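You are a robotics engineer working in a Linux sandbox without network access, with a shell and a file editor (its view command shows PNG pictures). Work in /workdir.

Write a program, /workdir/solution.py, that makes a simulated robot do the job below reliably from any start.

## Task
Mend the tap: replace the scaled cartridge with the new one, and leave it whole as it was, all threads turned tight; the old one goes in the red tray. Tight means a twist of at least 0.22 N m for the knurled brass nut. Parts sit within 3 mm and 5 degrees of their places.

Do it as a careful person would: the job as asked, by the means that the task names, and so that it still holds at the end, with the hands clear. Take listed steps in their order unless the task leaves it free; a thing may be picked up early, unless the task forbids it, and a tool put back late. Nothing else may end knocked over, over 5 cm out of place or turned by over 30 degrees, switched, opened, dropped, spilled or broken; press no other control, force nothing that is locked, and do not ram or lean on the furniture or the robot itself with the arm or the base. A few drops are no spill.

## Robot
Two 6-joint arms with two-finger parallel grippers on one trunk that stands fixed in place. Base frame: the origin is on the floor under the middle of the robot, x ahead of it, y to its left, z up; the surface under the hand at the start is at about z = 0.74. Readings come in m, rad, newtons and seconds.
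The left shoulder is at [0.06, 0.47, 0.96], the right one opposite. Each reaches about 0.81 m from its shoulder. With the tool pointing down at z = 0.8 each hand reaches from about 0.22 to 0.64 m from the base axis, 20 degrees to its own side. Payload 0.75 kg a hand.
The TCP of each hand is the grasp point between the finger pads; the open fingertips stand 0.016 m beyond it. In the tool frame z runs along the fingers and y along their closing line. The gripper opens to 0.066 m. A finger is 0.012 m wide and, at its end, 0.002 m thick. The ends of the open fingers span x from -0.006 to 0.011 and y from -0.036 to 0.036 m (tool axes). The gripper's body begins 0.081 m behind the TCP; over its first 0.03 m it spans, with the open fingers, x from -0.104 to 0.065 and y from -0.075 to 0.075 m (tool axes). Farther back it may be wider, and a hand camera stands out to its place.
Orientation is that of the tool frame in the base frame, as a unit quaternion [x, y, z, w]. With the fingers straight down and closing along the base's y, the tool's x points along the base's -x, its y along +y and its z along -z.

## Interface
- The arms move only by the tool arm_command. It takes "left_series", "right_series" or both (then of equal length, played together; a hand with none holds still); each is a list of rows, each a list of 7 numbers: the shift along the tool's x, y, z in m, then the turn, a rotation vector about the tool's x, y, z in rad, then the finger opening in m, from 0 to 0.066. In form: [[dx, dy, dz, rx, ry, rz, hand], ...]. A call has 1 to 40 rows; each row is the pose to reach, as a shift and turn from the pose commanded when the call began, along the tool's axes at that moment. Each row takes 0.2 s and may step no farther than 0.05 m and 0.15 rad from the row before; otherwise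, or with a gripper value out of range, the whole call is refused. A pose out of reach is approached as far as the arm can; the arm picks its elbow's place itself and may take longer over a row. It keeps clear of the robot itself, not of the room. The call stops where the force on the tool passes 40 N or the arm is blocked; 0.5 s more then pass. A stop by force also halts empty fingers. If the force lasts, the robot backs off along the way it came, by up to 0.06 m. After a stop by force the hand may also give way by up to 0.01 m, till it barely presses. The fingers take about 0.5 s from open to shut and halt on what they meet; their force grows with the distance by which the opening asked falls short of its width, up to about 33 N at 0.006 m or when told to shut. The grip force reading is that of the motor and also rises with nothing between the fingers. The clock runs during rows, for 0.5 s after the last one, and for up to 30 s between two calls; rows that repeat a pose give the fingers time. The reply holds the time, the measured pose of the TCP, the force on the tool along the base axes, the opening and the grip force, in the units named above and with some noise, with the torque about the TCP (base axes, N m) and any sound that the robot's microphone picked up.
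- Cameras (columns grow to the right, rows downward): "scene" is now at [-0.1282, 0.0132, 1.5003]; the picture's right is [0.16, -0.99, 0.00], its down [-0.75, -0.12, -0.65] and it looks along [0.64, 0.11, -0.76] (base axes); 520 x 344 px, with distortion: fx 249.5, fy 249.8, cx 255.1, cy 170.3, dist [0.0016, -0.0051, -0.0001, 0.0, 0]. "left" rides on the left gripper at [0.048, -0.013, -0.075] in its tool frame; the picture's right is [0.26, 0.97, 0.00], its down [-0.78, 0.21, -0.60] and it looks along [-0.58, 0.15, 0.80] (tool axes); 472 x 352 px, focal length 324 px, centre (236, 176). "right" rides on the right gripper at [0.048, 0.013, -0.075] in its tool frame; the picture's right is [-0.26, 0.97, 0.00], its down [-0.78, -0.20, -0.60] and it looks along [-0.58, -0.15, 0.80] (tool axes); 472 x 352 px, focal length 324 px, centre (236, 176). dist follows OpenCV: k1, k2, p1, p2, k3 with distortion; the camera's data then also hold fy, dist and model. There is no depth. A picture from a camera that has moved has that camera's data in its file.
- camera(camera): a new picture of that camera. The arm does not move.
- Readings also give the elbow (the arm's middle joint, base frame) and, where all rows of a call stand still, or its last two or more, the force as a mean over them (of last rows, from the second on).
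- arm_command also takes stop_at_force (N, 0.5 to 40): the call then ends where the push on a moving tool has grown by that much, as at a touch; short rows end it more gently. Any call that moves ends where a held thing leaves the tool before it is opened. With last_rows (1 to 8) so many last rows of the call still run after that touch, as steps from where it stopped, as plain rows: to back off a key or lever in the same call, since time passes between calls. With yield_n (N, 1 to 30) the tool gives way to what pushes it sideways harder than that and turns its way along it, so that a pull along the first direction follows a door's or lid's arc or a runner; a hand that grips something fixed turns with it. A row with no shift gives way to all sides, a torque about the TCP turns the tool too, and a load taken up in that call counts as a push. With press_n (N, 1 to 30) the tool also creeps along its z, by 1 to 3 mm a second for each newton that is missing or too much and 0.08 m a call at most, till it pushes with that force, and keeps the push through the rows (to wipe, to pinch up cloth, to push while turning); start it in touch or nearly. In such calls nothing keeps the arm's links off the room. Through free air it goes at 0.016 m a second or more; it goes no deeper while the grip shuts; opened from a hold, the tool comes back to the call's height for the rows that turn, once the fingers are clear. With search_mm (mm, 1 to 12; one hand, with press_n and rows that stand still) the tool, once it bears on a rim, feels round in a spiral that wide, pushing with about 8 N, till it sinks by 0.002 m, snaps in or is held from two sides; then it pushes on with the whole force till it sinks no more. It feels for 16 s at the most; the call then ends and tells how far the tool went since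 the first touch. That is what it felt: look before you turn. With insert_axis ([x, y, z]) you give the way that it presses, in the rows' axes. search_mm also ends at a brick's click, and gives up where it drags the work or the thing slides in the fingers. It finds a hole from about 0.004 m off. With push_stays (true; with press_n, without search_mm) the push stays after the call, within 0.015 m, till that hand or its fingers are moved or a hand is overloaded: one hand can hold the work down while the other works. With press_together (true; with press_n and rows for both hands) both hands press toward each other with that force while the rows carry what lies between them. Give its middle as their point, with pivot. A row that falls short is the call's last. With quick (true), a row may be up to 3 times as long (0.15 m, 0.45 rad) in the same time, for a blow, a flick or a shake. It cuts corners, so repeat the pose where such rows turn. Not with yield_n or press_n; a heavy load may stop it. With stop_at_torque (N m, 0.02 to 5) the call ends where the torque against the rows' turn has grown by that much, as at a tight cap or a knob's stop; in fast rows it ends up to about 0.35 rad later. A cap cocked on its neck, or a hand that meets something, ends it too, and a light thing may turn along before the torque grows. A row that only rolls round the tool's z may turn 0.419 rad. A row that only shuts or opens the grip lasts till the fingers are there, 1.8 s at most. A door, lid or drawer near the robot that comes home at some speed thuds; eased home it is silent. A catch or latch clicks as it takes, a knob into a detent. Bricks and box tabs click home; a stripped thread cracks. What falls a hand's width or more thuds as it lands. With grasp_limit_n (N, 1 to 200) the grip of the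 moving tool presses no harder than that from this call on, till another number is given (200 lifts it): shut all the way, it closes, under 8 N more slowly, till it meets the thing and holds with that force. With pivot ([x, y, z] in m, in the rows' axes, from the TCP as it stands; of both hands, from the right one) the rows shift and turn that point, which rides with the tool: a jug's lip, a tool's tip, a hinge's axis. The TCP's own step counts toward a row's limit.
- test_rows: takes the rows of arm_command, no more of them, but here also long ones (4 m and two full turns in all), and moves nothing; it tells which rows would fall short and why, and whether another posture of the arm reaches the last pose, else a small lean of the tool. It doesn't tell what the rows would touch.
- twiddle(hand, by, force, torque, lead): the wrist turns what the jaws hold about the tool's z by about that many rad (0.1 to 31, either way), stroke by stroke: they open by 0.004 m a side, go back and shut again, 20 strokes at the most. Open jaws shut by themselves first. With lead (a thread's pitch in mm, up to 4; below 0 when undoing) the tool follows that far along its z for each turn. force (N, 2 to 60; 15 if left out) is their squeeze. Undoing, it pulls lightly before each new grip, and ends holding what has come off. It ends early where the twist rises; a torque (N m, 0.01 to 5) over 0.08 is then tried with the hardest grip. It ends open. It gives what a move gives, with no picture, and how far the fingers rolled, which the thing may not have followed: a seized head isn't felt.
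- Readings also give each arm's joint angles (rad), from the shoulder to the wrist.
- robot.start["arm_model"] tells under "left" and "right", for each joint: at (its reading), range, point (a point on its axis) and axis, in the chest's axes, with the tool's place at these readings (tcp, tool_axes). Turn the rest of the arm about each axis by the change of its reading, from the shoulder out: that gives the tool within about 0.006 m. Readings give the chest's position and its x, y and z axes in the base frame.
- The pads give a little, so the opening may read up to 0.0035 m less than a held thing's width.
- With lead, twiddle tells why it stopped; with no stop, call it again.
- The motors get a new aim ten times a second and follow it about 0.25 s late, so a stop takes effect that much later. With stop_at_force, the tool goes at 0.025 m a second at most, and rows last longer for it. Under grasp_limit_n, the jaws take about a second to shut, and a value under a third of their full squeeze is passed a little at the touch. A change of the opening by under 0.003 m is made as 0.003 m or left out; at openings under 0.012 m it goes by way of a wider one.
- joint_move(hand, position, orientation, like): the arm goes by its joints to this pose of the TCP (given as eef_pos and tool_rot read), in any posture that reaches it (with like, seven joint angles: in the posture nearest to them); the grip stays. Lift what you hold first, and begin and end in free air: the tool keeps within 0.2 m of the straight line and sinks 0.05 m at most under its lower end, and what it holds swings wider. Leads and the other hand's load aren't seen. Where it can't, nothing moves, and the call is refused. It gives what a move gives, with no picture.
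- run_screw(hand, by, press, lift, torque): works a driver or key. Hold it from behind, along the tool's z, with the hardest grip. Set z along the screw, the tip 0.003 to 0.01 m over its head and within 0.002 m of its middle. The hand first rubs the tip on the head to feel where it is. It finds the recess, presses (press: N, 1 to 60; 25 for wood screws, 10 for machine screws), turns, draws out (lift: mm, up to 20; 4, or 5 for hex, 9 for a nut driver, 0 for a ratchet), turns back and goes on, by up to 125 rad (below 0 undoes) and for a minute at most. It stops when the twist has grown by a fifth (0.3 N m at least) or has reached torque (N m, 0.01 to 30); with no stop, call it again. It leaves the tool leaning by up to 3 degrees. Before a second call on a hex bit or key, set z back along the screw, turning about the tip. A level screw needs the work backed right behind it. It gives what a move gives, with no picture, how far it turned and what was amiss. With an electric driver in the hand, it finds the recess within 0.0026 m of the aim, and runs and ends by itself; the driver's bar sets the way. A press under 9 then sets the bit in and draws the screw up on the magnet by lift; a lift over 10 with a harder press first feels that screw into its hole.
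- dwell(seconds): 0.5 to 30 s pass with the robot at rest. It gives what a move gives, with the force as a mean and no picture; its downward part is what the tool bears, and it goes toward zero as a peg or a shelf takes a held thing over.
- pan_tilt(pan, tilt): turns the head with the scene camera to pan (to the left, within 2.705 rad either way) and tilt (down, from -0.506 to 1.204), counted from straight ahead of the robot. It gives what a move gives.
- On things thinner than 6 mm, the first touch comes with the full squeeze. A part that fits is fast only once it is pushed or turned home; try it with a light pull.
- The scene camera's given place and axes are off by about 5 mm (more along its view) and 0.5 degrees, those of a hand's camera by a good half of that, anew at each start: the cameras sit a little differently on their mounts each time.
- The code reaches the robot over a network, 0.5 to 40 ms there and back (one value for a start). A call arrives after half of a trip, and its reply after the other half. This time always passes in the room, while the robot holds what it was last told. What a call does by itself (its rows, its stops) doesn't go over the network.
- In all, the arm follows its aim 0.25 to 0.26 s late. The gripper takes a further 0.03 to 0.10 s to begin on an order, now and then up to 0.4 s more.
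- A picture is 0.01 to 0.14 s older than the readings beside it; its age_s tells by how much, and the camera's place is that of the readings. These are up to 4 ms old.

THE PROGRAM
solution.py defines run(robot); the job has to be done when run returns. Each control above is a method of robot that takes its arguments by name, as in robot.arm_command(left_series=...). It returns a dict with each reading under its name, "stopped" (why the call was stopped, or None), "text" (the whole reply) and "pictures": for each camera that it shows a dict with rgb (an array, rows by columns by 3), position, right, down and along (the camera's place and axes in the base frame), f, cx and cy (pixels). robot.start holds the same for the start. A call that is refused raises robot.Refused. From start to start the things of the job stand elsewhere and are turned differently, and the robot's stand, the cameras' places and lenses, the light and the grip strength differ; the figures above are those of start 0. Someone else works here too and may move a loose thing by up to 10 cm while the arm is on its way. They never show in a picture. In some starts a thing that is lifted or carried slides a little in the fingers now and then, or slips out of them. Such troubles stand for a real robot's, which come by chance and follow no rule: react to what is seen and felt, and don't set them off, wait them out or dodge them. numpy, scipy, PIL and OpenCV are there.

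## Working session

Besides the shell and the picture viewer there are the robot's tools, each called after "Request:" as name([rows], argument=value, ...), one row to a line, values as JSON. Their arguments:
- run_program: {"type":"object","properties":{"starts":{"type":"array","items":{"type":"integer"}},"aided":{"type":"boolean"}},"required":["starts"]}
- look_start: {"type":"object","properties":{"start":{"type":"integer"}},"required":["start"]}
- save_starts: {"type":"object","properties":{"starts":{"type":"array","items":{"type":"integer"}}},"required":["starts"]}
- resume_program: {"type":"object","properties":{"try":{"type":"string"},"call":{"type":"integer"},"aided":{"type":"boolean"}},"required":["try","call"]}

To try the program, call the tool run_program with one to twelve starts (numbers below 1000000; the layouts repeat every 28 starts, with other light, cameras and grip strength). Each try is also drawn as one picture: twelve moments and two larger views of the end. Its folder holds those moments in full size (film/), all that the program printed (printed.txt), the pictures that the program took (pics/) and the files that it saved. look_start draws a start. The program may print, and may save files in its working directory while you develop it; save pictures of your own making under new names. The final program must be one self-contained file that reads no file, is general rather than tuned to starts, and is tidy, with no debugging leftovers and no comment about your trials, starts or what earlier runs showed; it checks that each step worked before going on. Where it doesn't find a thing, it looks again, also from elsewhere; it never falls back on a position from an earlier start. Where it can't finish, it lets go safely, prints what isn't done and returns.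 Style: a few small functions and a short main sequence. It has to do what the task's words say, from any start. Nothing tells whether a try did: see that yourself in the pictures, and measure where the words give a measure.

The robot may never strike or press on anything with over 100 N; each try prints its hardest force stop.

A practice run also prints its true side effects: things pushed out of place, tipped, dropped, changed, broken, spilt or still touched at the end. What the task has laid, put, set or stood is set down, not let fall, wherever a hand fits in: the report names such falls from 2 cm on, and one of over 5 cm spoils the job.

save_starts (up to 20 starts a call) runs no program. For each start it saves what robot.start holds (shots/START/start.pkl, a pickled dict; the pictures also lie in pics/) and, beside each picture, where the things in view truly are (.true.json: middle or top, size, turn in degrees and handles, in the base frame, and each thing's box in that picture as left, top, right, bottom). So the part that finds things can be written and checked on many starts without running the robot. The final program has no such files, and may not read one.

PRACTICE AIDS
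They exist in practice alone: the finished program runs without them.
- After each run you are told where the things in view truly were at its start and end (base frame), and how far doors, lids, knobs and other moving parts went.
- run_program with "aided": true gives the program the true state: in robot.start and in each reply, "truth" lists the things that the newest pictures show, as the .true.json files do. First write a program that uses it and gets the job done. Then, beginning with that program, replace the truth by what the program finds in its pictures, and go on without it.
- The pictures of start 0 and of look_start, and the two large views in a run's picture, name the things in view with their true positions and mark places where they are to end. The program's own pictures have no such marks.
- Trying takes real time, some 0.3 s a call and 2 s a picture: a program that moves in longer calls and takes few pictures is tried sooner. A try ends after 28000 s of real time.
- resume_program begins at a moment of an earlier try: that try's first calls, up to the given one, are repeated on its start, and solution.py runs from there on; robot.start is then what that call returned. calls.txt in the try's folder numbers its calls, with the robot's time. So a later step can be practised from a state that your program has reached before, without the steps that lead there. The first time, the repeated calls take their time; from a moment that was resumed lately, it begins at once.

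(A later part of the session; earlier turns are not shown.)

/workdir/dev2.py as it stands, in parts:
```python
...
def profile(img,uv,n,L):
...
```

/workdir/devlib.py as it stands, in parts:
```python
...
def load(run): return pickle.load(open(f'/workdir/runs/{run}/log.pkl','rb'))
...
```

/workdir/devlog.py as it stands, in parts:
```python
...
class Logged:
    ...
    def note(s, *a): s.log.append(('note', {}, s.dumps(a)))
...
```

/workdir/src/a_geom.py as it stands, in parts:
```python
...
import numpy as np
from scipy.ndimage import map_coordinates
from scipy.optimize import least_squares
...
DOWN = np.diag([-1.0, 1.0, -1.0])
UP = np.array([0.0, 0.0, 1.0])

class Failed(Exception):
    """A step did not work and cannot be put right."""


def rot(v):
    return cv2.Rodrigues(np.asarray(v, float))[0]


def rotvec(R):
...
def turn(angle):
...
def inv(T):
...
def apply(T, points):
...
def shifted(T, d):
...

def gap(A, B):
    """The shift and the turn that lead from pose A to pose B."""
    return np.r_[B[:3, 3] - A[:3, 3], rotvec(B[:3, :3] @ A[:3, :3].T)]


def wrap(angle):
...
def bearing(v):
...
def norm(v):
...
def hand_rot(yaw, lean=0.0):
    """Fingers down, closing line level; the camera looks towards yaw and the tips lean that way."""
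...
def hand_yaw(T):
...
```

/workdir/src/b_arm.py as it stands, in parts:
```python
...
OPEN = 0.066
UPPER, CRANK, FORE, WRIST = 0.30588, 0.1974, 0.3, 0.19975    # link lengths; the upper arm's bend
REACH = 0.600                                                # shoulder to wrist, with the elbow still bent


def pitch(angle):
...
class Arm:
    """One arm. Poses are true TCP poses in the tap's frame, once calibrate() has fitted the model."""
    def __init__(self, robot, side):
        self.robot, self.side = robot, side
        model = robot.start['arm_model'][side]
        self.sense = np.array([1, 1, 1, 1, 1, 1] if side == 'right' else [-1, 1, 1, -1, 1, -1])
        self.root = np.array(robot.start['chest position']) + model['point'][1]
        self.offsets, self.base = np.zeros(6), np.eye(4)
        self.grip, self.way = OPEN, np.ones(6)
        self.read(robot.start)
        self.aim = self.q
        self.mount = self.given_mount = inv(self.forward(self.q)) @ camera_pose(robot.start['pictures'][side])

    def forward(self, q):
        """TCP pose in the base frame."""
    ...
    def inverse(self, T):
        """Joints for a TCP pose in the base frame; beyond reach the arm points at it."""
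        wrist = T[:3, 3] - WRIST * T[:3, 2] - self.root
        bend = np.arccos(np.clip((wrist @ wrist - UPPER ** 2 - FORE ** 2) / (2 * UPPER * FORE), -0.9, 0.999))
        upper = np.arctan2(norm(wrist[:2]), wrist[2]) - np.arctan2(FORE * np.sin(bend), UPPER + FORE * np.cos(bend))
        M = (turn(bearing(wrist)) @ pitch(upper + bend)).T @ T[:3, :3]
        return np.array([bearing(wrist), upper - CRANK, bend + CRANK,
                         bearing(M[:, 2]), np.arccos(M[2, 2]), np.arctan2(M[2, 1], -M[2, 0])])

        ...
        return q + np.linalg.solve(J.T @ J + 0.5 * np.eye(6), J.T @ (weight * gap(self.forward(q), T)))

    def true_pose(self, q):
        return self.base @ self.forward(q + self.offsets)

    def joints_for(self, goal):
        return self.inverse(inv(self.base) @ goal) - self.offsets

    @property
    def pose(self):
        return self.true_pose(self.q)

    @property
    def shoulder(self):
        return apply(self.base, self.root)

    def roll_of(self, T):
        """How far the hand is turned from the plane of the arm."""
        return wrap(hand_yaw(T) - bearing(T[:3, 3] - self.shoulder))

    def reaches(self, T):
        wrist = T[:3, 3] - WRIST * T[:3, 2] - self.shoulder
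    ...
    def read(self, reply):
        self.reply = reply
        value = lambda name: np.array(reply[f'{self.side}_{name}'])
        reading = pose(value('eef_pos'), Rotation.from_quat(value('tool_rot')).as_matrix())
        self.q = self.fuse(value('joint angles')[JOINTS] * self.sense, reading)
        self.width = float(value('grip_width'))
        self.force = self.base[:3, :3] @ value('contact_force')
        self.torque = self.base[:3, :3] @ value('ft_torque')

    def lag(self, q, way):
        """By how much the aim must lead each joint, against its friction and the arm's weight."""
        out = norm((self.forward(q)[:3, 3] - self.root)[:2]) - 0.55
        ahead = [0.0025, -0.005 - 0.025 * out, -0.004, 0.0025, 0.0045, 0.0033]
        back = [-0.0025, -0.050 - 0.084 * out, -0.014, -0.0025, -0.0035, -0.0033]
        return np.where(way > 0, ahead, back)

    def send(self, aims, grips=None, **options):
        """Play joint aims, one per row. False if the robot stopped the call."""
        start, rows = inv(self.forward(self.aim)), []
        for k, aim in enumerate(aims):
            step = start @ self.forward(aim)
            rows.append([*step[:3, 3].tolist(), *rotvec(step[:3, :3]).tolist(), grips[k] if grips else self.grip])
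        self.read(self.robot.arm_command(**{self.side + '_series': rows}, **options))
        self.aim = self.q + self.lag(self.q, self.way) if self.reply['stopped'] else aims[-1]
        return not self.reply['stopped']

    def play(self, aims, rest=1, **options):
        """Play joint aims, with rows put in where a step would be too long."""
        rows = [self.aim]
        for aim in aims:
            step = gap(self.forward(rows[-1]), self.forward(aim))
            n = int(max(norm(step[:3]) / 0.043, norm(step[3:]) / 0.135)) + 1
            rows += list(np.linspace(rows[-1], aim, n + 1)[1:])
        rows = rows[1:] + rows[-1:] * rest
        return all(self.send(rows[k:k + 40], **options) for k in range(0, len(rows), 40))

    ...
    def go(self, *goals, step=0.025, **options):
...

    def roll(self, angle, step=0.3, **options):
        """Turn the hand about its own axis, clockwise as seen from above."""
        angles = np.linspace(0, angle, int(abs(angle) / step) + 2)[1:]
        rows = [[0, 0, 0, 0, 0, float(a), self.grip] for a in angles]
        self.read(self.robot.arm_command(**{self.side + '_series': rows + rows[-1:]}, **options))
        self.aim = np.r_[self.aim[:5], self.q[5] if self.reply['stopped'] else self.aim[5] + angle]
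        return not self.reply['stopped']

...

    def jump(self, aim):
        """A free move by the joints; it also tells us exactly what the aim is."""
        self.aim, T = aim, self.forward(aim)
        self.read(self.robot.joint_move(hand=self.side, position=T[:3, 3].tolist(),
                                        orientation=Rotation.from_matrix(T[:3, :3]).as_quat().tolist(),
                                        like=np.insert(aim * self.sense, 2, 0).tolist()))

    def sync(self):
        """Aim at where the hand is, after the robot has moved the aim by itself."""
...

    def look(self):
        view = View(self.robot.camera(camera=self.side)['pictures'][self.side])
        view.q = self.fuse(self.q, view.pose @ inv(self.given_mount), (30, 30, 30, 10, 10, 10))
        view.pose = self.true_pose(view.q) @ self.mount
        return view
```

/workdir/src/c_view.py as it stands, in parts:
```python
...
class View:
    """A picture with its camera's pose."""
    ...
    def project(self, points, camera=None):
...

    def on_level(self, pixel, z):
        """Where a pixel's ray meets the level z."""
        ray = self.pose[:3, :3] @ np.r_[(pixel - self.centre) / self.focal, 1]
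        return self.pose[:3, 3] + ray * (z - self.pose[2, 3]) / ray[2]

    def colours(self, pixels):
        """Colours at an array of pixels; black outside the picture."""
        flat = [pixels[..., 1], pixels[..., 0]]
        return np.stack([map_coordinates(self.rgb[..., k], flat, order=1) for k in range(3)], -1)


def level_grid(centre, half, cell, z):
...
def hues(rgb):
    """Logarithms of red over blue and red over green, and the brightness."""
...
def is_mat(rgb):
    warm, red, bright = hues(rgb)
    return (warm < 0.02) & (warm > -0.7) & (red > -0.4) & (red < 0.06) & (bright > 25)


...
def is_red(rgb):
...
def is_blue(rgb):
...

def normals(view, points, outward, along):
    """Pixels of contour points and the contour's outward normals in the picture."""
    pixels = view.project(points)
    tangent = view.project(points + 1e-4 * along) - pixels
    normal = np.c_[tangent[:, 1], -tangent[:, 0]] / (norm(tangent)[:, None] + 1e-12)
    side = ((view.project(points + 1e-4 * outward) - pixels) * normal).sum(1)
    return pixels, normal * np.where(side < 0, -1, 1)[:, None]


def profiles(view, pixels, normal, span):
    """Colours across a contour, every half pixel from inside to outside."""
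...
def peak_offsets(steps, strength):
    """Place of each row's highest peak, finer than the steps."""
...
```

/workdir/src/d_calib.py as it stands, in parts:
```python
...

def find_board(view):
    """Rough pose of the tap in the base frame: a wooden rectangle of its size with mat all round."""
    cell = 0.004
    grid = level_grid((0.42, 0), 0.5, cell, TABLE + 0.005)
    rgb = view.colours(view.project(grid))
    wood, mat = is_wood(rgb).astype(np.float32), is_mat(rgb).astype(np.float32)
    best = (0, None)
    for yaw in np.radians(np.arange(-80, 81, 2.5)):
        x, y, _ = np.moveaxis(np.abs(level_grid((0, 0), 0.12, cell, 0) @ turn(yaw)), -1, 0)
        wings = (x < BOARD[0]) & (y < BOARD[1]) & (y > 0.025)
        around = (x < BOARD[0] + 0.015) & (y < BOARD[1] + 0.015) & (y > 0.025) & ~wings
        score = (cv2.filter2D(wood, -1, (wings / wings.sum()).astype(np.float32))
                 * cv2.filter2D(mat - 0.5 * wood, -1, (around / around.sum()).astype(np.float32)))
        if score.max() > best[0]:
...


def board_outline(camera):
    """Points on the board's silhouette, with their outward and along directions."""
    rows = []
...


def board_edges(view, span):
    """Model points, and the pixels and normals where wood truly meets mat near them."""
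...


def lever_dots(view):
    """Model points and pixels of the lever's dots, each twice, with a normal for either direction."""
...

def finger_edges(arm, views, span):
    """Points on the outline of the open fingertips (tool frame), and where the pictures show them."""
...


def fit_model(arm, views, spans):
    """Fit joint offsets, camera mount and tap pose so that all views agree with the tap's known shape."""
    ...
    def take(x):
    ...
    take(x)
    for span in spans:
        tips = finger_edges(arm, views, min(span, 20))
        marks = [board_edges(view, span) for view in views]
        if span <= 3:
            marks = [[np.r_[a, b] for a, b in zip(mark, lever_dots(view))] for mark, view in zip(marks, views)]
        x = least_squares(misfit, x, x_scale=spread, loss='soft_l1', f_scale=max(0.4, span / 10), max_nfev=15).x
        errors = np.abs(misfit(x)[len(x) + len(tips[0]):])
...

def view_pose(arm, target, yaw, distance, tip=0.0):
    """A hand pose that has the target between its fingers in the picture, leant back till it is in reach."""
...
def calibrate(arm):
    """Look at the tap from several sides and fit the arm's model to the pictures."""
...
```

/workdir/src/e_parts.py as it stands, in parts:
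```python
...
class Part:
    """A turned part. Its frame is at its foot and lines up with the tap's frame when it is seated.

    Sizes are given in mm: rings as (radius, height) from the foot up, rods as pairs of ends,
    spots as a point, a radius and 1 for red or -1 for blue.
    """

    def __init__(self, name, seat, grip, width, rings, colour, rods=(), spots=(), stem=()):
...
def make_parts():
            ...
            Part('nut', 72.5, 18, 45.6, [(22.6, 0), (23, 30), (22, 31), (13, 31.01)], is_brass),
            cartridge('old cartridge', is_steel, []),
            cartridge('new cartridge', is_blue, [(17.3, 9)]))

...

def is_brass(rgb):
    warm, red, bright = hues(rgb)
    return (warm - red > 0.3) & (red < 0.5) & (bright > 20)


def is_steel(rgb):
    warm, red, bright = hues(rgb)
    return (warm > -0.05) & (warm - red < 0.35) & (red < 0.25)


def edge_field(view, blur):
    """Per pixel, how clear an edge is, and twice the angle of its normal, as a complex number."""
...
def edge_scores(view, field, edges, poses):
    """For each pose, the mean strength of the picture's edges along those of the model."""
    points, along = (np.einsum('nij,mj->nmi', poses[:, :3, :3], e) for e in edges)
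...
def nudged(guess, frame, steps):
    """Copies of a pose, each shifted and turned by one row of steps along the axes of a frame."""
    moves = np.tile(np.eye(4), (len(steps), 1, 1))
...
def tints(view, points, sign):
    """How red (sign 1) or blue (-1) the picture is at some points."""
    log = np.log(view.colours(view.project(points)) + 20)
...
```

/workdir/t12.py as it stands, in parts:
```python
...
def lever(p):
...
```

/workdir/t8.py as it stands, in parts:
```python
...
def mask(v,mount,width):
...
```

View /workdir/v/a.png

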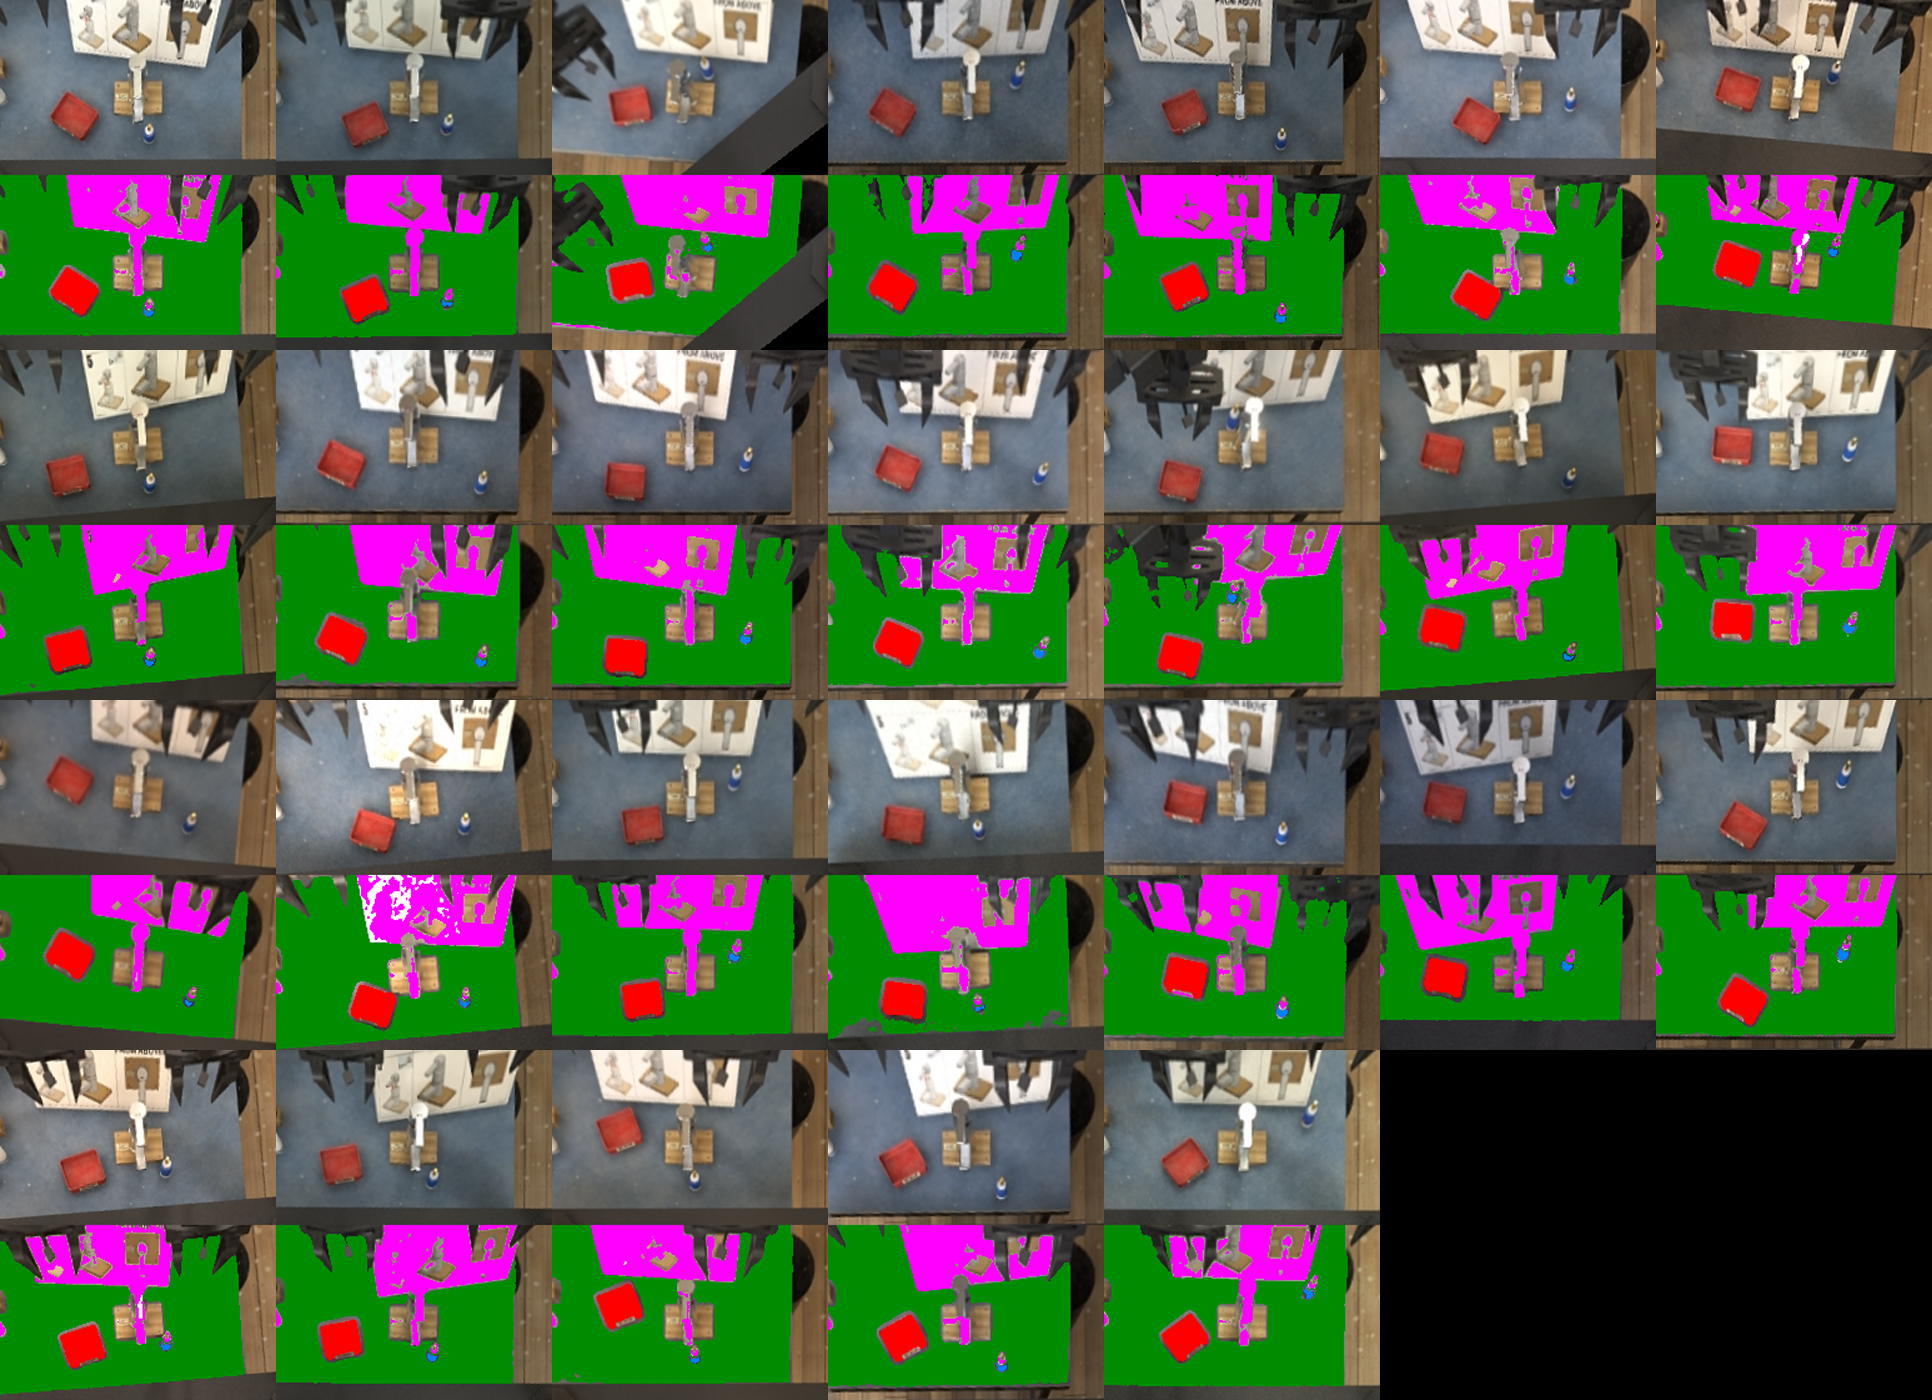

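```bash
cd /workdir && cp -r src src_old && rm src/d_calib.py src/e_parts.py && python3 - <<'E'
s=open('src/a_geom.py').read()
s=s.replace('''class Failed(Exception):
    """A step did not work and cannot be put right."""
''','''class Failed(Exception):
    """A step did not work and cannot be put right."""


class Slipped(Exception):
    """The part in the fingers is gone."""
''')
s=s.replace('''def gap(A, B):''','''def backed(T, distance):
    """A hand pose drawn back along its fingers."""
    return shifted(T, -distance * T[:3, 2])


def raised(T, z):
    return shifted(T, max(0, z - T[2, 3]) * UP)


def gap(A, B):''')
s=s.replace("from scipy.ndimage import map_coordinates","from scipy.ndimage import distance_transform_edt, map_coordinates")
open('src/a_geom.py','w').write(s)

s=open('src/b_arm.py').read()
s=s.replace("REACH = 0.600                                                # shoulder to wrist, with the elbow still bent\n",
"REACH = 0.600                                                # shoulder to wrist, with the elbow still bent\nSAFE = 0.175                                                 # height of the TCP for crossing the table\n")
s=s.replace("        self.grip, self.way = OPEN, np.ones(6)\n","        self.grip, self.way = OPEN, np.ones(6)\n        self.part = self.hold = None\n        self.calibrated = self.astray = False\n")
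s=s.replace("-0.9, 0.999)","-0.9, 0.985)")
s=s.replace('''        self.torque = self.base[:3, :3] @ value('ft_torque')
''','''        self.torque = self.base[:3, :3] @ value('ft_torque')

    def command(self, rows, **options):
        """One call to the robot. False if it was stopped; the robot then aims at where the hand is."""
        self.read(self.robot.arm_command(**{self.side + '_series': rows}, **options))
        if self.reply['stopped']:
            self.aim, self.astray = self.q, True
        if self.part and abs(self.width - self.part.width) > 0.004:
            raise Slipped
        return not self.reply['stopped']
''')
a=s.index("    def send("); b=s.index("    def play(")
s=s[:a]+'''    def send(self, aims, **options):
        """Play joint aims, one per row."""
        steps = [inv(self.forward(self.aim)) @ self.forward(aim) for aim in aims]
        self.aim = aims[-1]
        return self.command([[*T[:3, 3].tolist(), *rotvec(T[:3, :3]).tolist(), self.grip] for T in steps], **options)

'''+s[b:]
a=s.index("    def roll("); b=s.index("    def jump(")
s=s[:a]+'''    def travel(self, goal):
        """Go up to the safe height, across, and down to the goal."""
        up, over = raised(self.pose, SAFE), raised(goal, SAFE)
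        if self.astray:
            self.go(up)
            self.sync()
        self.go(up, up, over, over, goal)

    def roll(self, angle, step, **options):
        """Turn the hand about its own axis, clockwise as seen from above."""
        angles = np.linspace(0, angle, int(abs(angle) / step) + 2).tolist()
        for k in range(1, len(angles), 39):
            rows = [[0, 0, 0, 0, 0, a - angles[k - 1], self.grip] for a in angles[k:k + 39]]
            self.aim = self.aim + np.r_[np.zeros(5), rows[-1][5]]
            if not self.command(rows + rows[-1:], **options):
                return False
        return True

    def set_grip(self, width):
        if width != self.grip:
            self.grip = width
            self.send([self.aim] * 3)

    def let_go(self, width=OPEN):
        """Stop pushing, and open the fingers."""
        self.part = None
        self.go(self.pose)
        self.set_grip(width)
        if self.astray:
            self.sync()

'''+s[b:]
s=s.replace("        self.aim, T = aim, self.forward(aim)\n","        self.aim, self.astray, T = aim, False, self.forward(aim)\n")
s=s.replace('''    def look(self):''','''    @property
    def rest(self):
        """A pose clear of the work and of the scene camera's view."""
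        return self.base @ pose([0.26, 0.93 * self.root[1], 1.07], DOWN)

    def look(self):''')
open('src/b_arm.py','w').write(s)

s=open('src/c_view.py').read()
s=s.replace("return (warm < 0.02) & (warm > -0.7) & (red > -0.4) & (red < 0.06) & (bright > 25)","return (warm < 0.12) & (warm > -0.7) & (red > -0.4) & (red < 0.08) & (bright > 25)")
s=s.replace('''def normals(''','''def is_brass(rgb):
    warm, red, bright = hues(rgb)
    return (warm - red > 0.3) & (red < 0.5) & (bright > 20)


def is_pale(rgb):
    warm, red, bright = hues(rgb)
    return (warm > -0.15) & (warm - red < 0.4) & (red < 0.3)


def normals(''')
a=s.index("    def on_level("); b=s.index("    def colours(")
s=s[:a]+s[b:]
open('src/c_view.py','w').write(s)
E
cat > src/d_parts.py <<'E'
# ---------------------------------------------------------------- the parts and their pose in a picture

SIGHT = np.geomspace(0.0007, 0.08, 16)                     # steps along a line of sight
STANDING = np.array([0.007, 0.007, 0.004, 0.004, 0.004, 0.08])   # how far a standing part may be from its guess
IN_HAND = np.array([0.006, 0.001, 0.006, 0.01, 0.15, 0.05])      # and one in the fingers, along the tool's axes


class Part:
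    """A turned part. Its frame is at its foot and lines up with the tap's frame when it is seated.

    Sizes are in mm: the heights of its seat and of the grip, its width in the fingers, its rims as
    (radius, height) from the foot up, straight edges by their ends, and spots as a point, a radius
    and 1 for red or -1 for blue. A ring on its top has a telling colour.
    """

    def __init__(self, name, seat, grip, width, rims, colour, rods=(), spots=(), stem=()):
        self.name, self.colour = name, colour[0]
        self.seat, self.grip, self.width = pose(seat / 1000 * UP), grip / 1000, width / 1000
        self.opening = min(OPEN, self.width + 0.019)
        self.profile = np.array([*rims, *stem]) / 1000
        self.radius, self.height = self.profile.max(0)
        self.spots = [(np.array(point) / 1000, size / 1000, sign) for point, size, sign in spots]
        self.top = np.array([turn(a) @ [colour[1], 0, colour[2]] for a in np.arange(12) * np.pi / 6]) / 1000
        edges = [(turn(a) @ [r, 0, z], turn(a)[:, 1]) for r, z in rims for a in np.arange(40) * np.pi / 20]
        self.round = len(edges)
        for p, q in np.array(rods):
            shares = np.linspace(0.15, 0.85, 4 + int(norm(q - p) / 5))
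            edges += [(p + share * (q - p), (q - p) / norm(q - p)) for share in shares]
        self.points, self.along = np.moveaxis(np.array(edges), 1, 0) / [[[1000]], [[1]]]
        self.pose, self.known = self.seat, True

    @property
    def on_tap(self):
        return norm(self.pose[:2, 3]) < 0.01

    def sees(self, eye, points):
        """Which of its points the part does not itself hide from an eye in its frame."""
        ray = points[:, None] + (eye - points)[:, None] / norm(eye - points)[:, None, None] * SIGHT[:, None]
        radius = np.interp(ray[..., 2], self.profile[:, 1], self.profile[:, 0], left=0, right=0)
        return (norm(ray[..., :2]) > radius - 0.0001).all(1)

    def edges(self, view, T, count=None):
        """The points of its edges that are in view at pose T, and the edges' directions there."""
        points, along = self.points[:count], self.along[:count]
        seen = self.sees(apply(inv(T), view.pose[:3, 3]), points) & view.shows(apply(T, points))
        return points[seen], along[seen]


def cartridge(name, colour, rims):
    top = [turn(k * np.pi / 2) @ [4.2, 4.2, 67.5] for k in range(5)]
    rods = [*zip(top, top[1:]), *[(p, p * [1, 1, 0.72]) for p in top[:4]]]
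    rims = [(17.3, 0), *rims, (17.4, 39), (12.3, 39.5), (12.4, 46.5)]
    return Part(name, 60, 61, 7.8, rims, (colour, 15, 39), rods, [((-18.8, 0, 18), 3, 1)], [(4.2, 48), (4.2, 68)])


def make_parts():
    handle = [((-26, y, 21.5), (-89, y, 22.5)) for y in (-10, 10)] + [((-90.5, -9, 22.5), (-90.5, 9, 22.5))]
    dots = [((-12, 4, 23.5), 2.4, 1), ((-12, -4, 23.5), 2.4, -1)]
    return (Part('lever', 113, 13, 46.8, [(23.9, 0), (23.9, 21), (21.9, 23.4)], (is_pale, 17, 23), handle, dots),
            Part('shroud', 70, 24, 51, [(26, 0), (26, 35), (24.1, 39), (14.1, 41)], (is_pale, 19, 40)),
            Part('nut', 72.5, 18, 45.6, [(22.8, 0), (22.9, 29.9), (22, 31), (12.9, 31.1)], (is_brass, 17.5, 31)),
            cartridge('old cartridge', is_pale, []),
            cartridge('new cartridge', is_blue, [(17.4, 8.7)]))


def edge_field(view, blur):
    """Per pixel, how clear an edge is and twice the angle of its normal, as a complex number."""
    log = cv2.GaussianBlur(np.log(view.rgb + 20), (0, 0), 0.8)
    slope = cv2.Sobel(log, -1, 1, 0, scale=1 / 8) + 1j * cv2.Sobel(log, -1, 0, 1, scale=1 / 8)
    field = (slope * slope).sum(-1)
    field /= np.abs(field) + 0.03 ** 2
    return cv2.GaussianBlur(field.real, (0, 0), blur) + 1j * cv2.GaussianBlur(field.imag, (0, 0), blur)


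def edge_scores(view, blur, edges, poses):
    """For each pose, the mean strength of the picture's edges along those of the model."""
    points, along = (e @ poses[:, :3, :3].transpose(0, 2, 1) for e in edges)
    points += poses[:, None, :3, 3]
    pixels = view.project(points)
    way = (view.project(points + 1e-4 * along) - pixels) @ [1, 1j] + 1e-12
    inside = view.shows(points)
    column, row = np.moveaxis(np.round(pixels).astype(int), -1, 0) * inside
    strength = -(edge_field(view, blur)[row, column] * np.conj(way) / way).real
    return (strength * inside).sum(1) / max(len(edges[0]), 50)


def nudged(guess, frame, steps):
    """Copies of a pose, each shifted and turned by one row of steps along the axes of a frame."""
    moves = np.tile(np.eye(4), (len(steps), 1, 1))
    moves[:, :3, :3], moves[:, :3, 3] = Rotation.from_rotvec(steps[:, 3:]).as_matrix(), steps[:, :3]
    return frame @ moves @ inv(frame) @ guess


def tints(view, points, sign):
    """How red (sign 1) or blue (-1) the picture is at some points."""
    log = np.log(view.colours(view.project(points)) + 20)
    return log[..., 1 - sign] - log[..., 1]


def part_marks(view, part, T, span):
    """Points of the part, with the pixels and normals of the edges and spots that the picture shows near them."""
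    points, along = part.edges(view, T)
    pixels, normal = normals(view, apply(T, points), UP, along @ T[:3, :3].T)
    steps, rgb = profiles(view, pixels, normal, span + 1)
    strength = norm(rgb[:, 3:] - rgb[:, :-3]) / (rgb.mean((1, 2))[:, None] + 20)
    steps = (steps[3:] + steps[:-3]) / 2
    found = pixels + normal * peak_offsets(steps, strength * (1 - 0.4 * (steps / span) ** 2))[:, None]
    seen = strength.max(1) > 0.1
    rows = list(zip(points[seen], found[seen], normal[seen]))
    for point, size, sign in part.spots:
        patch = apply(T, point) + level_grid((0, 0), 1.6 * size, size / 8, 0) @ view.pose[:3, :3].T
        tint = tints(view, patch, sign)
        weight = np.clip(tint - (tint.max() + np.percentile(tint, 30)) / 2, 0, None) + 1e-9
        if tint.max() > 0.3 and part.sees(apply(inv(T), view.pose[:3, 3]), point[None])[0]:
            middle = (view.project(patch) * weight[..., None]).sum((0, 1)) / weight.sum()
            rows += [(point, middle, n) for n in 2 * np.eye(2)]
    return [np.array([row[k] for row in rows]).reshape(-1, n) for k, n in enumerate((3, 2, 2))]


def fit_part(view, part, guess, spread, frame=None):
    """The part's pose near a guess, within a spread along the axes of a frame, and how clearly it is seen."""
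    def misfit(x):
        T = nudged(guess, frame, x[None])[0]
        return np.r_[x / spread, ((view.project(apply(T, points)) - pixels) * normal).sum(1)]

    frame = guess if frame is None else frame
    random, steps = np.random.default_rng(0), np.zeros((1, 6))
    for blur, share, keep in ((3, 1, 24), (1.6, 0.25, 8), (0.8, 0.08, 1)):
        steps = np.repeat(steps, 1200 // len(steps), 0) + share * random.uniform(-1, 1, (1200, 6)) * spread
        steps = steps[np.argsort(-edge_scores(view, blur, part.edges(view, guess), nudged(guess, frame, steps)))[:keep]]
    for span in (3, 2, 2):
        points, pixels, normal = part_marks(view, part, nudged(guess, frame, steps)[0], span)
        steps[0] = least_squares(misfit, steps[0], x_scale=spread, loss='soft_l1', f_scale=0.4, max_nfev=6).x
    poses = nudged(guess, frame, steps)
    return poses[0], edge_scores(view, 0.5, part.edges(view, poses[0]), poses)[0]


def spun(view, part, T):
    """The pose turned about its axis so that the part's spots match, and whether they do."""
    poses = nudged(T, T, np.outer(np.radians(np.arange(0, 360, 3)), [0, 0, 0, 0, 0, 1]))
    match = np.ones(len(poses))
    for point, _, sign in part.spots:
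        points = poses[:, :3, :3] @ point + T[:3, 3]
        seen = part.sees(apply(inv(T), view.pose[:3, 3]), apply(inv(T), points))
        match = np.minimum(match, tints(view, points, sign) * seen)
    match = sum(np.roll(match, k) for k in range(-2, 3)) / 5
    return poses[match.argmax()], match.max() > 0.25


def scan(view, part, places):
    """The best pose of the part standing at one of these places, its score, and whether its turn is known."""
    places = places[part.colour(view.colours(view.project(places[:, None] + part.top))).mean(1) > 0.4]
    places = places[view.shows(places + part.height * UP)]
    best = (None, 0, False)
    if len(places):
        edges = part.edges(view, pose(view.pose[:3, 3] + 0.25 * view.pose[:3, 2]), part.round)
        scores = edge_scores(view, 1.5, edges, nudged(np.eye(4), np.eye(4), np.c_[places, 0 * places]))
        for _ in range(3):
            place = places[scores.argmax()]
            scores[norm(places - place) < 0.02] = -1
            T, sure = spun(view, part, fit_part(view, part, spun(view, part, pose(place))[0], STANDING)[0])
            best = max(best, (*fit_part(view, part, T, STANDING / 2), sure), key=lambda found: found[1])
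    return best


E
cat > src/e_calib.py <<'E'
# ---------------------------------------------------------------- finding the tap, calibrating on it

TABLE = 0.74
BOARD = np.array([0.05, 0.075, 0.009])                     # half depth, half width, height
FINGERS = np.array([[[0.0168, -0.0051], [0.0095, 0.0149], [-0.0011, 0.0154], [-0.0027, -0.0046]],
                    [[0.0159, -0.0060], [0.0096, 0.0140], [-0.0005, 0.0140], [-0.0047, -0.0060]]])   # x, z


E
python3 - <<'E'
old=open('/workdir/src_old/d_calib.py').read()
def fn(name):
    a=old.index('def '+name+'('); b=old.find('\ndef ',a); return old[a:b+1 if b>0 else None]
s=open('/workdir/src/e_calib.py').read()+fn('find_board')+fn('board_outline')+fn('board_edges')+fn('finger_edges')
f=fn('fit_model')
f=f.replace("def fit_model(arm, views, spans):","def fit_model(arm, views, spans, lever=None):")
f=f.replace("""        if span <= 3:
            marks = [[np.r_[a, b] for a, b in zip(mark, lever_dots(view))] for mark, view in zip(marks, views)]
""","""        if lever:
            marks = [[np.r_[a, b] for a, b in zip(*both)] for both in zip(marks, on_lever)]
""").replace("    take(x)\n    for span in spans:","    take(x)\n    on_lever = [lever_marks(view, lever) for view in views if lever]\n    for span in spans:")
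s+='''def lever_marks(view, lever):
    T, score = fit_part(view, lever, lever.seat, STANDING / 2)
    points, pixels, normal = part_marks(view, lever, T, 2)
    return apply(lever.seat, points), pixels, normal * 0.7 * (score > 0.4)


'''+f+fn('view_pose')+'''def calibrate(arm, lever):
    """Look at the tap from several sides and fit the arm's model to the pictures."""
    def look_from(height, side, distance, tip):
        T = view_pose(arm, height * UP, bearing(-arm.shoulder) + side + 0.3 * attempt, distance, tip)
        if T is not None and T[2, 3] > 0.165:
            arm.go(T, rest=2) if views else arm.travel(T)
            views.append(arm.look())

    views = []
    arm.set_grip(OPEN)
    for attempt in range(3):
        for far in ((0, 0.33, -0.15), (-1.3, 0.3, -0.2), (-0.3, 0.25, -0.35), (1.3, 0.29, -0.25)):
            look_from(0.04, *far)
            if views:
                fit_model(arm, views, (30, 15, 8) if len(views) < 3 else (15, 6))
        for side in (2.2, 0.7, -0.7, -2.2) if lever.on_tap else ():
            look_from(0.13, side, 0.145, 0)
        if len(views) > 2:
            fit_model(arm, views, (8, 4, 2))
            edges, error = fit_model(arm, views, (3, 2), lever if lever.on_tap else None)
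            arm.robot.note('calib', arm.side, views, edges, error, arm.offsets, inv(arm.given_mount) @ arm.mount, arm.base)  # DEV
            print('calib', arm.side, len(views), edges, error, np.degrees(arm.offsets).round(2), (inv(arm.given_mount) @ arm.mount)[:3, 3].round(4), inv(arm.base)[:3, 3].round(4))  # DEV
            arm.calibrated = edges > 25 and error < 0.4
            if arm.calibrated:
                return
    raise Failed(f'the {arm.side} hand camera cannot be matched to the tap')


'''
open('/workdir/src/e_calib.py','w').write(s)
s=open('/workdir/src/c_view.py').read()
s=s.replace("    def colours(",'''    def shows(self, points):
        pixels = self.project(points)
        return ((pixels > 4) & (pixels < np.array(self.rgb.shape[1::-1]) - 5)).all(-1)

    def colours(''')
open('/workdir/src/c_view.py','w').write(s)
E
cat > src/f_bench.py <<'E'
# ---------------------------------------------------------------- the table: what stands where, and where there is room

CELL, HALF = 0.004, 0.48
GRID = level_grid((0, 0), HALF, CELL, 0)
TAP_POSTS = [(0, 0, 0.027, 0.08), (0, 0.025, 0.062, 0.01), (0, -0.025, 0.062, 0.01),
             *[(x, 0, 0.015, 0.063) for x in np.linspace(-0.03, -0.089, 6)]]      # x, y, radius, height
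TRAY_RADIUS, TRAY_FLOOR, TRAY_RIM = 0.078, 0.004, 0.025


def closed(mask, size):
    """A mask with the gaps filled that are narrower than size."""
    return distance_transform_edt(distance_transform_edt(~mask) * CELL <= size / 2) * CELL > size / 2


def cells(layer, points):
    """The values of a layer over GRID at some points."""
    index = np.clip(np.round((points[..., :2] + HALF) / CELL).astype(int), 0, len(GRID) - 1)
    return layer[index[..., 0], index[..., 1]]


def blobs(mask):
    """The cells of each patch in a mask over GRID, the largest first."""
    count, labels = cv2.connectedComponents(mask.astype(np.uint8))
    return sorted((GRID[labels == k] for k in range(1, count)), key=len, reverse=True)


def part_posts(part, T):
    """Upright cylinders that cover the part at pose T."""
    if part.name == 'lever':
        posts = [(0, 0, 0.024, 0.025)] + [(x, 0, 0.012, 0.025) for x in np.linspace(-0.03, -0.082, 4)]
    else:
        posts = [(0, 0, part.radius + 0.002, min(part.height, 0.048)), (0, 0, 0.006, part.height)]
    return np.array([(*apply(T, [x, y, 0])[:2], r, T[2, 3] + z) for x, y, r, z in posts])


def hand_points(opening):
    """Points on the fingers and on the underside of the gripper, in the tool's frame."""
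    sections = ((0.016, 0.011, 0.003), (0, 0.015, 0.011), (-0.025, 0.024, 0.026), (-0.05, 0.03, 0.04))
    fingers = [(x, side * (opening / 2 + y), z) for z, front, thick in sections
               for x in (-0.006, front) for y in (0, thick) for side in (-1, 1)]
    body = [(x, y, -0.081) for x in np.linspace(-0.104, 0.065, 8) for y in np.linspace(-0.075, 0.075, 7)]
    return np.array(fingers + body)


def clearance(points, posts):
    beside = norm(points[:, None, :2] - posts[:, :2]) - posts[:, 2]
    return np.maximum(beside, points[:, None, 2] - posts[:, 3]).min()


class Bench:
    """The arms, the parts and the table, in the tap's frame: its origin is on the table under the tap's axis."""

    def __init__(self, robot):
        self.robot, self.parts = robot, make_parts()
        self.arms = [Arm(robot, side) for side in ('left', 'right')]
        self.frame = np.eye(4)

    def picture(self, pan=0.0, tilt=0.95):
        if norm(np.array(self.robot.dwell(seconds=0.5)['head pan, tilt']) - (pan, tilt)) > 0.03:
            self.robot.pan_tilt(pan=pan, tilt=tilt)
            self.robot.dwell(seconds=1)
        view = View(self.robot.camera(camera='scene')['pictures']['scene'])
        view.pose = self.frame @ view.pose
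        return view

    def set_up(self):
        """Find the tap, take the nearer arm for it, and map the table."""
        for arm in self.arms:
            arm.jump(arm.joints_for(arm.rest))
        for pan in (0, 0.3, -0.3):
            view = self.picture(pan)
            tap = find_board(view)
            if tap is not None:
                break
        else:
            raise Failed('the tap is not to be seen')
        for arm in self.arms:
            arm.base = inv(tap)
        self.arm, self.helper = sorted(self.arms, key=lambda arm: norm(arm.shoulder[:2]))
        calibrate(self.arm, self.parts[0])
        self.helper.base = self.arm.base
        self.frame = pose(R=self.arm.base[:3, :3]) @ pose(-tap[:3, 3])
        view.pose = self.frame @ view.pose
        self.map_table(view)

    def map_table(self, view):
        """Take the mat's colour, its extent and the leaflet from a picture with no arm in the way."""
        rgb = view.colours(view.project(GRID))
        beside = is_mat(rgb) & (np.abs(GRID[..., 0]) < 0.07) & (np.abs(np.abs(GRID[..., 1]) - 0.1) < 0.015)
        self.mat = np.median(hues(rgb[beside]), 1)
        warm, _, bright = hues(rgb)
        paper = closed((bright > 1.45 * self.mat[2]) & (warm < 0.35) & (GRID[..., 0] > 0.03), 0.04)
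        depth = distance_transform_edt(~closed(~paper, 0.07))[::5, ::5] * CELL
        inside = (depth > 0) & (depth < 0.13)
        self.leaflet = np.c_[GRID[::5, ::5][inside, :2], np.full(inside.sum(), 0.015), 2 * depth[inside] + 0.01]
        self.table = closed(self.bare(rgb), 0.14)
        self.survey(view)

    def bare(self, rgb):
        warm, red, bright = hues(cv2.GaussianBlur(rgb, (0, 0), 0.7))
        return closed((np.abs(warm - self.mat[0]) < 0.16) & (np.abs(red - self.mat[1]) < 0.09)
                      & (bright > 0.45 * self.mat[2]) & (bright < 1.6 * self.mat[2]), 0.01)

    def survey(self, view=None):
        """Bring the free room, the tray and the place of a loose new cartridge up to date."""
        view, new = view or self.picture(), self.parts[-1]
        self.room = distance_transform_edt(self.bare(view.colours(view.project(GRID))) & self.table) * CELL
        rgb = view.colours(view.project(GRID + 0.02 * UP))
        red = blobs(is_red(rgb) & self.table)
        self.tray = None
        if red and len(red[0]) * CELL ** 2 > 0.005:
            self.tray = np.r_[cv2.minAreaRect(red[0][:, :2].astype(np.float32))[0], TRAY_FLOOR]
        blue = blobs(is_blue(rgb) & self.table & (np.abs(GRID[..., 1]) < 0.37))
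        if blue and (not new.known or not new.on_tap) and not any(arm.part is new for arm in self.arms):
            if not new.known or norm(blue[0].mean(0) - new.pose[:3, 3]) > 0.025:
                new.pose, new.known = pose(blue[0].mean(0)), False
        self.robot.note('survey', self.room < 0.001, self.tray, new.pose)  # DEV

    def posts(self, but=None):
        """Upright cylinders that cover all that a hand could run into."""
        tray = [] if self.tray is None else [(*self.tray[:2], TRAY_RADIUS, TRAY_RIM)]
        parts = [part_posts(part, part.pose) for part in self.parts if part is not but]
        return np.vstack([TAP_POSTS + tray, self.leaflet, *parts])


def facing(arm, position, grasp, side=0.0):
    """The part's pose at a position, turned so that the hand points away from its shoulder."""
    return pose(position, turn(bearing(position - arm.shoulder) + side - hand_yaw(grasp)))


def grasps(part, leans):
    """Hand poses in the part's frame that hold it, with their lean."""
    yaws = {'lever': [0, 0.5, -0.5, np.pi, 2.64, -2.64]}.get(part.name, np.arange(16) * np.pi / 8)
    for lean in leans:
        for yaw in yaws[::4] if 'cartridge' in part.name else yaws:
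            R = hand_rot(yaw, lean)
            yield pose((part.grip + 0.005 * np.sin(lean)) * UP - 0.006 * R[:, 2], R), lean


def effort(arm, T):
    """How awkward a hand pose is; infinite if it, or the way up from it, is out of reach."""
    if not arm.reaches(T) or not arm.reaches(raised(T, SAFE - 0.015)):
        return np.inf
    return 0.02 * arm.roll_of(T) ** 2


def plan_grasp(bench, arm, part, start, goal=None, keyed=True):
    """The best grasp that takes the part from start to goal, and its pose there. None if there is none."""
    posts, hand, best = bench.posts(part), hand_points(part.opening), (np.inf, None)
    for grasp, lean in grasps(part, np.arange(0, 0.71 if part.name == 'old cartridge' else 0.41, 0.05)):
        cost = 2 * lean + effort(arm, start @ grasp) + 0.1 * (abs(wrap(hand_yaw(grasp))) > 0.1)
        if cost < best[0]:
            room = clearance(apply(start @ grasp, hand), posts)
            cost += 60 * max(0, 0.012 - room) if room > 0.001 else np.inf
            ends = [goal] if keyed or goal is None else [goal, facing(arm, goal[:3, 3], grasp)]
            for k, end in enumerate(ends):
                total = cost + 0.15 * k + (0 if end is None else effort(arm, end @ grasp))
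                best = min(best, (total, (grasp, end)), key=lambda option: option[0])
    return best[1]


def plan_spot(bench, arm, suits=lambda spot: True):
    """A pose on the bare mat for the part that the arm holds."""
    part, grasp, posts = arm.part, inv(arm.hold), bench.posts(arm.part)
    places = GRID[::3, ::3].reshape(-1, 3)
    beside = (norm(places[:, None, :2] - posts[:, :2]) - posts[:, 2]).min(1)
    room, out = np.minimum(cells(bench.room, places), beside), norm((places - arm.shoulder)[:, :2])
    shared = np.max([norm((places - other.shoulder)[:, :2]) for other in bench.arms], 0) < 0.63
    cost = norm(places) - 4 * np.minimum(room, 0.065) + 2 * np.maximum(0, np.abs(out - 0.44) - 0.08) + 0.05 * shared
    order = [k for k in np.argsort(cost) if room[k] > part.radius + 0.008 and 0.27 < out[k] < 0.75]
    hand = hand_points(part.opening)
    for margin in (0.025, 0.012):
        for k in order:
            for side in (0, 0.6, -0.6, 1.3, -1.3, 2.1, -2.1):
                spot = facing(arm, places[k], grasp, side)
                if effort(arm, spot @ grasp) == np.inf:
                    continue
                points, own = apply(spot @ grasp, hand), part_posts(part, spot)
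                if ((cells(bench.room, own) - own[:, 2]).min() > 0.6 * margin
                        and cells(bench.room, points[points[:, 2] < 0.06]).min() > 0.2 * margin
                        and min(clearance(points, posts), clearance(own * [1, 1, 0, 0], posts) - part.radius) > margin
                        and suits(spot)):
                    return spot
    raise Failed(f'there is no room on the table for the {part.name}')


E
grep -n "head" runs/021_start0/calls.txt | head -3; python3 - <<'E'
import pickle
s=pickle.load(open('/workdir/shots/0/start.pkl','rb')); print(s.keys())
L=pickle.load(open('/workdir/runs/010_start0/log.pkl','rb'))
for n,kw,r in L[:8]: print(n,kw if n!='joint_move' else '',list(r.keys()) if isinstance(r,dict) else '', r.get('head pan, tilt') if isinstance(r,dict) else '')
E
```

```text
dict_keys(['stopped', 'text', 't', 'left_eef_pos', 'left_tool_rot', 'left_contact_force', 'left_ft_torque', 'left_grip_width', 'left_finger_force', 'left_joint angles', 'left_elbow', 'right_eef_pos', 'right_tool_rot', 'right_contact_force', 'right_ft_torque', 'right_grip_width', 'right_finger_force', 'right_joint angles', 'right_elbow', 'chest position', 'chest axes', 'head pan, tilt', 'pictures', 'arm_model'])
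start {} ['stopped', 'text', 't', 'left_eef_pos', 'left_tool_rot', 'left_contact_force', 'left_ft_torque', 'left_grip_width', 'left_finger_force', 'left_joint angles', 'left_elbow', 'right_eef_pos', 'right_tool_rot', 'right_contact_force', 'right_ft_torque', 'right_grip_width', 'right_finger_force', 'right_joint angles', 'right_elbow', 'chest position', 'chest axes', 'head pan, tilt', 'truth', 'pictures', 'arm_model'] [0.166, 0.86]
joint_move  ['stopped', 'text', 't', 'left_eef_pos', 'left_tool_rot', 'left_contact_force', 'left_ft_torque', 'left_grip_width', 'left_finger_force', 'left_joint angles', 'left_elbow', 'right_eef_pos', 'right_tool_rot', 'right_contact_force', 'right_ft_torque', 'right_grip_width', 'right_finger_force', 'right_joint angles', 'right_elbow', 'chest position', 'chest axes', 'head pan, tilt', 'truth', 'pictures'] [0.166, 0.86]
joint_move  ['stopped', 'text', 't', 'left_eef_pos', 'left_tool_rot', 'left_contact_force', 'left_ft_torque', 'left_grip_width', 'left_finger_force', 'left_joint angles', 'left_elbow', 'right_eef_pos', 'right_tool_rot', 'right_contact_force', 'right_ft_torque', 'right_grip_width', 'right_finger_force', 'right_joint angles', 'right_elbow', 'chest position', 'chest axes', 'head pan, tilt', 'truth', 'pictures'] [0.166, 0.86]
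pan_tilt {'pan': 0.0, 'tilt': 0.95} ['stopped', 'text', 't', 'left_eef_pos', 'left_tool_rot', 'left_contact_force', 'left_ft_torque', 'left_grip_width', 'left_finger_force', 'left_joint angles', 'left_elbow', 'right_eef_pos', 'right_tool_rot', 'right_contact_force', 'right_ft_torque', 'right_grip_width', 'right_finger_force', 'right_joint angles', 'right_elbow', 'chest position', 'chest axes', 'head pan, tilt', 'truth', 'pictures'] [-0.002, 0.949]
dwell {'seconds': 0.5} ['stopped', 'text', 't', 'left_eef_pos', 'left_tool_rot', 'left_contact_force', 'left_mean force', 'left_ft_torque', 'left_grip_width', 'left_finger_force', 'left_joint angles', 'left_elbow', 'right_eef_pos', 'right_tool_rot', 'right_contact_force', 'right_mean force', 'right_ft_torque', 'right_grip_width', 'right_finger_force', 'right_joint angles', 'right_elbow', 'chest position', 'chest axes', 'head pan, tilt', 'truth', 'pictures'] [-0.002, 0.949]
camera {'camera': 'scene'} ['stopped', 'text', 'taken', 'truth', 'pictures'] None
arm_command {'left_series': [[-0.009641187061100454, -0.025424422957949666, 0.004785867158853874, -0.008943658782317723, 0.01422527152079585, 0.060122630169228815, 0.066], [-0.013498714937807688, -0.048437381921794365, 0.0095227519504395, -0.014715660085319795, 0.01990535812444605, 0.12059492780491486, 0.066], [-0.017331826130784656, -0.07141233704502908, 0.014251774931556493, -0.020241891637278613, 0.025931552799776405, 0.1810716208619049, 0.066], [-0.021146318042215284, -0.0943482880605484, 0.018969453293435024, -0.025502954213638806, 0.03228133161782521, 0.24154860853513982, 0.066], [-0.02494676360226078, -0.11724571743234097, 0.023672485828253764, -0.030477472448970606, 0.03893641412525078, 0.3020220908988332, 0.066], [-0.028736627056987818, -0.14010591841636377, 0.02835788986822374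, -0.0349993744659082, 0.04600686806991221, 0.36908676580292576, 0.066], [-0.031845679796694504, -0.16366808843010494, 0.03302788857864836, -0.03496127711907015, 0.055765675599916964, 0.42923139463614945, 0.066], [-0.03445961517653773, -0.18530765504041888, 0.03754566873333842, -0.04307996265508149, 0.07027547011141817, 0.4896017882727215, 0.066], [-0.038247530107725136, -0.20799833893661973, 0.042149997440458886, -0.04674746476373016, 0.07806555392681085, 0.5500295420427657, 0.066], [-0.04203115483759162, -0.2306660335458422, 0.04672919668958442, -0.049989576418403105, 0.08610562011531134, 0.6104641927312928, 0.066], [-0.04581015394877275, -0.25331007508038117, 0.05128267671436837, -0.052795188928563115, 0.09438678974729627, 0.6709046173267165, 0.066], [-0.04958381192284261, -0.2759291063802861, 0.05581036870889666, -0.055153412590742266, 0.10289962275231487, 0.7313500258523302, 0.066], [-0.05335084391451422, -0.29852063278505103, 0.06031283261432119, -0.05705363422307567, 0.11163411084054066, 0.7918002439647857, 0.066], [-0.057109019875192735, -0.3210801946918611, 0.064791519320343, -0.05848571820055087, 0.12057961645705391, 0.8522562381037415, 0.066], [-0.06085431084640325, -0.3435995583463169, 0.06924943114430371, -0.059440538364477984, 0.12972467279573988, 0.9127212656799043, 0.066], [-0.06085431084640325, -0.3435995583463169, 0.06924943114430371, -0.059440538364477984, 0.12972467279573988, 0.9127212656799043, 0.066], [-0.06085431084640325, -0.3435995583463169, 0.06924943114430371, -0.059440538364477984, 0.12972467279573988, 0.9127212656799043, 0.066]]} ['stopped', 'text', 't', 'left_eef_pos', 'left_tool_rot', 'left_contact_force', 'left_mean force', 'left_ft_torque', 'left_grip_width', 'left_finger_force', 'left_joint angles', 'left_elbow', 'right_eef_pos', 'right_tool_rot',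 'right_contact_force', 'right_mean force', 'right_ft_torque', 'right_grip_width', 'right_finger_force', 'right_joint angles', 'right_elbow', "left joints allow a turn about the tool's z of", 'chest position', 'chest axes', 'head pan, tilt', 'truth', 'pictures'] [-0.002, 0.949]
camera {'camera': 'left'} ['stopped', 'text', 'taken', 'truth', 'pictures'] None
```

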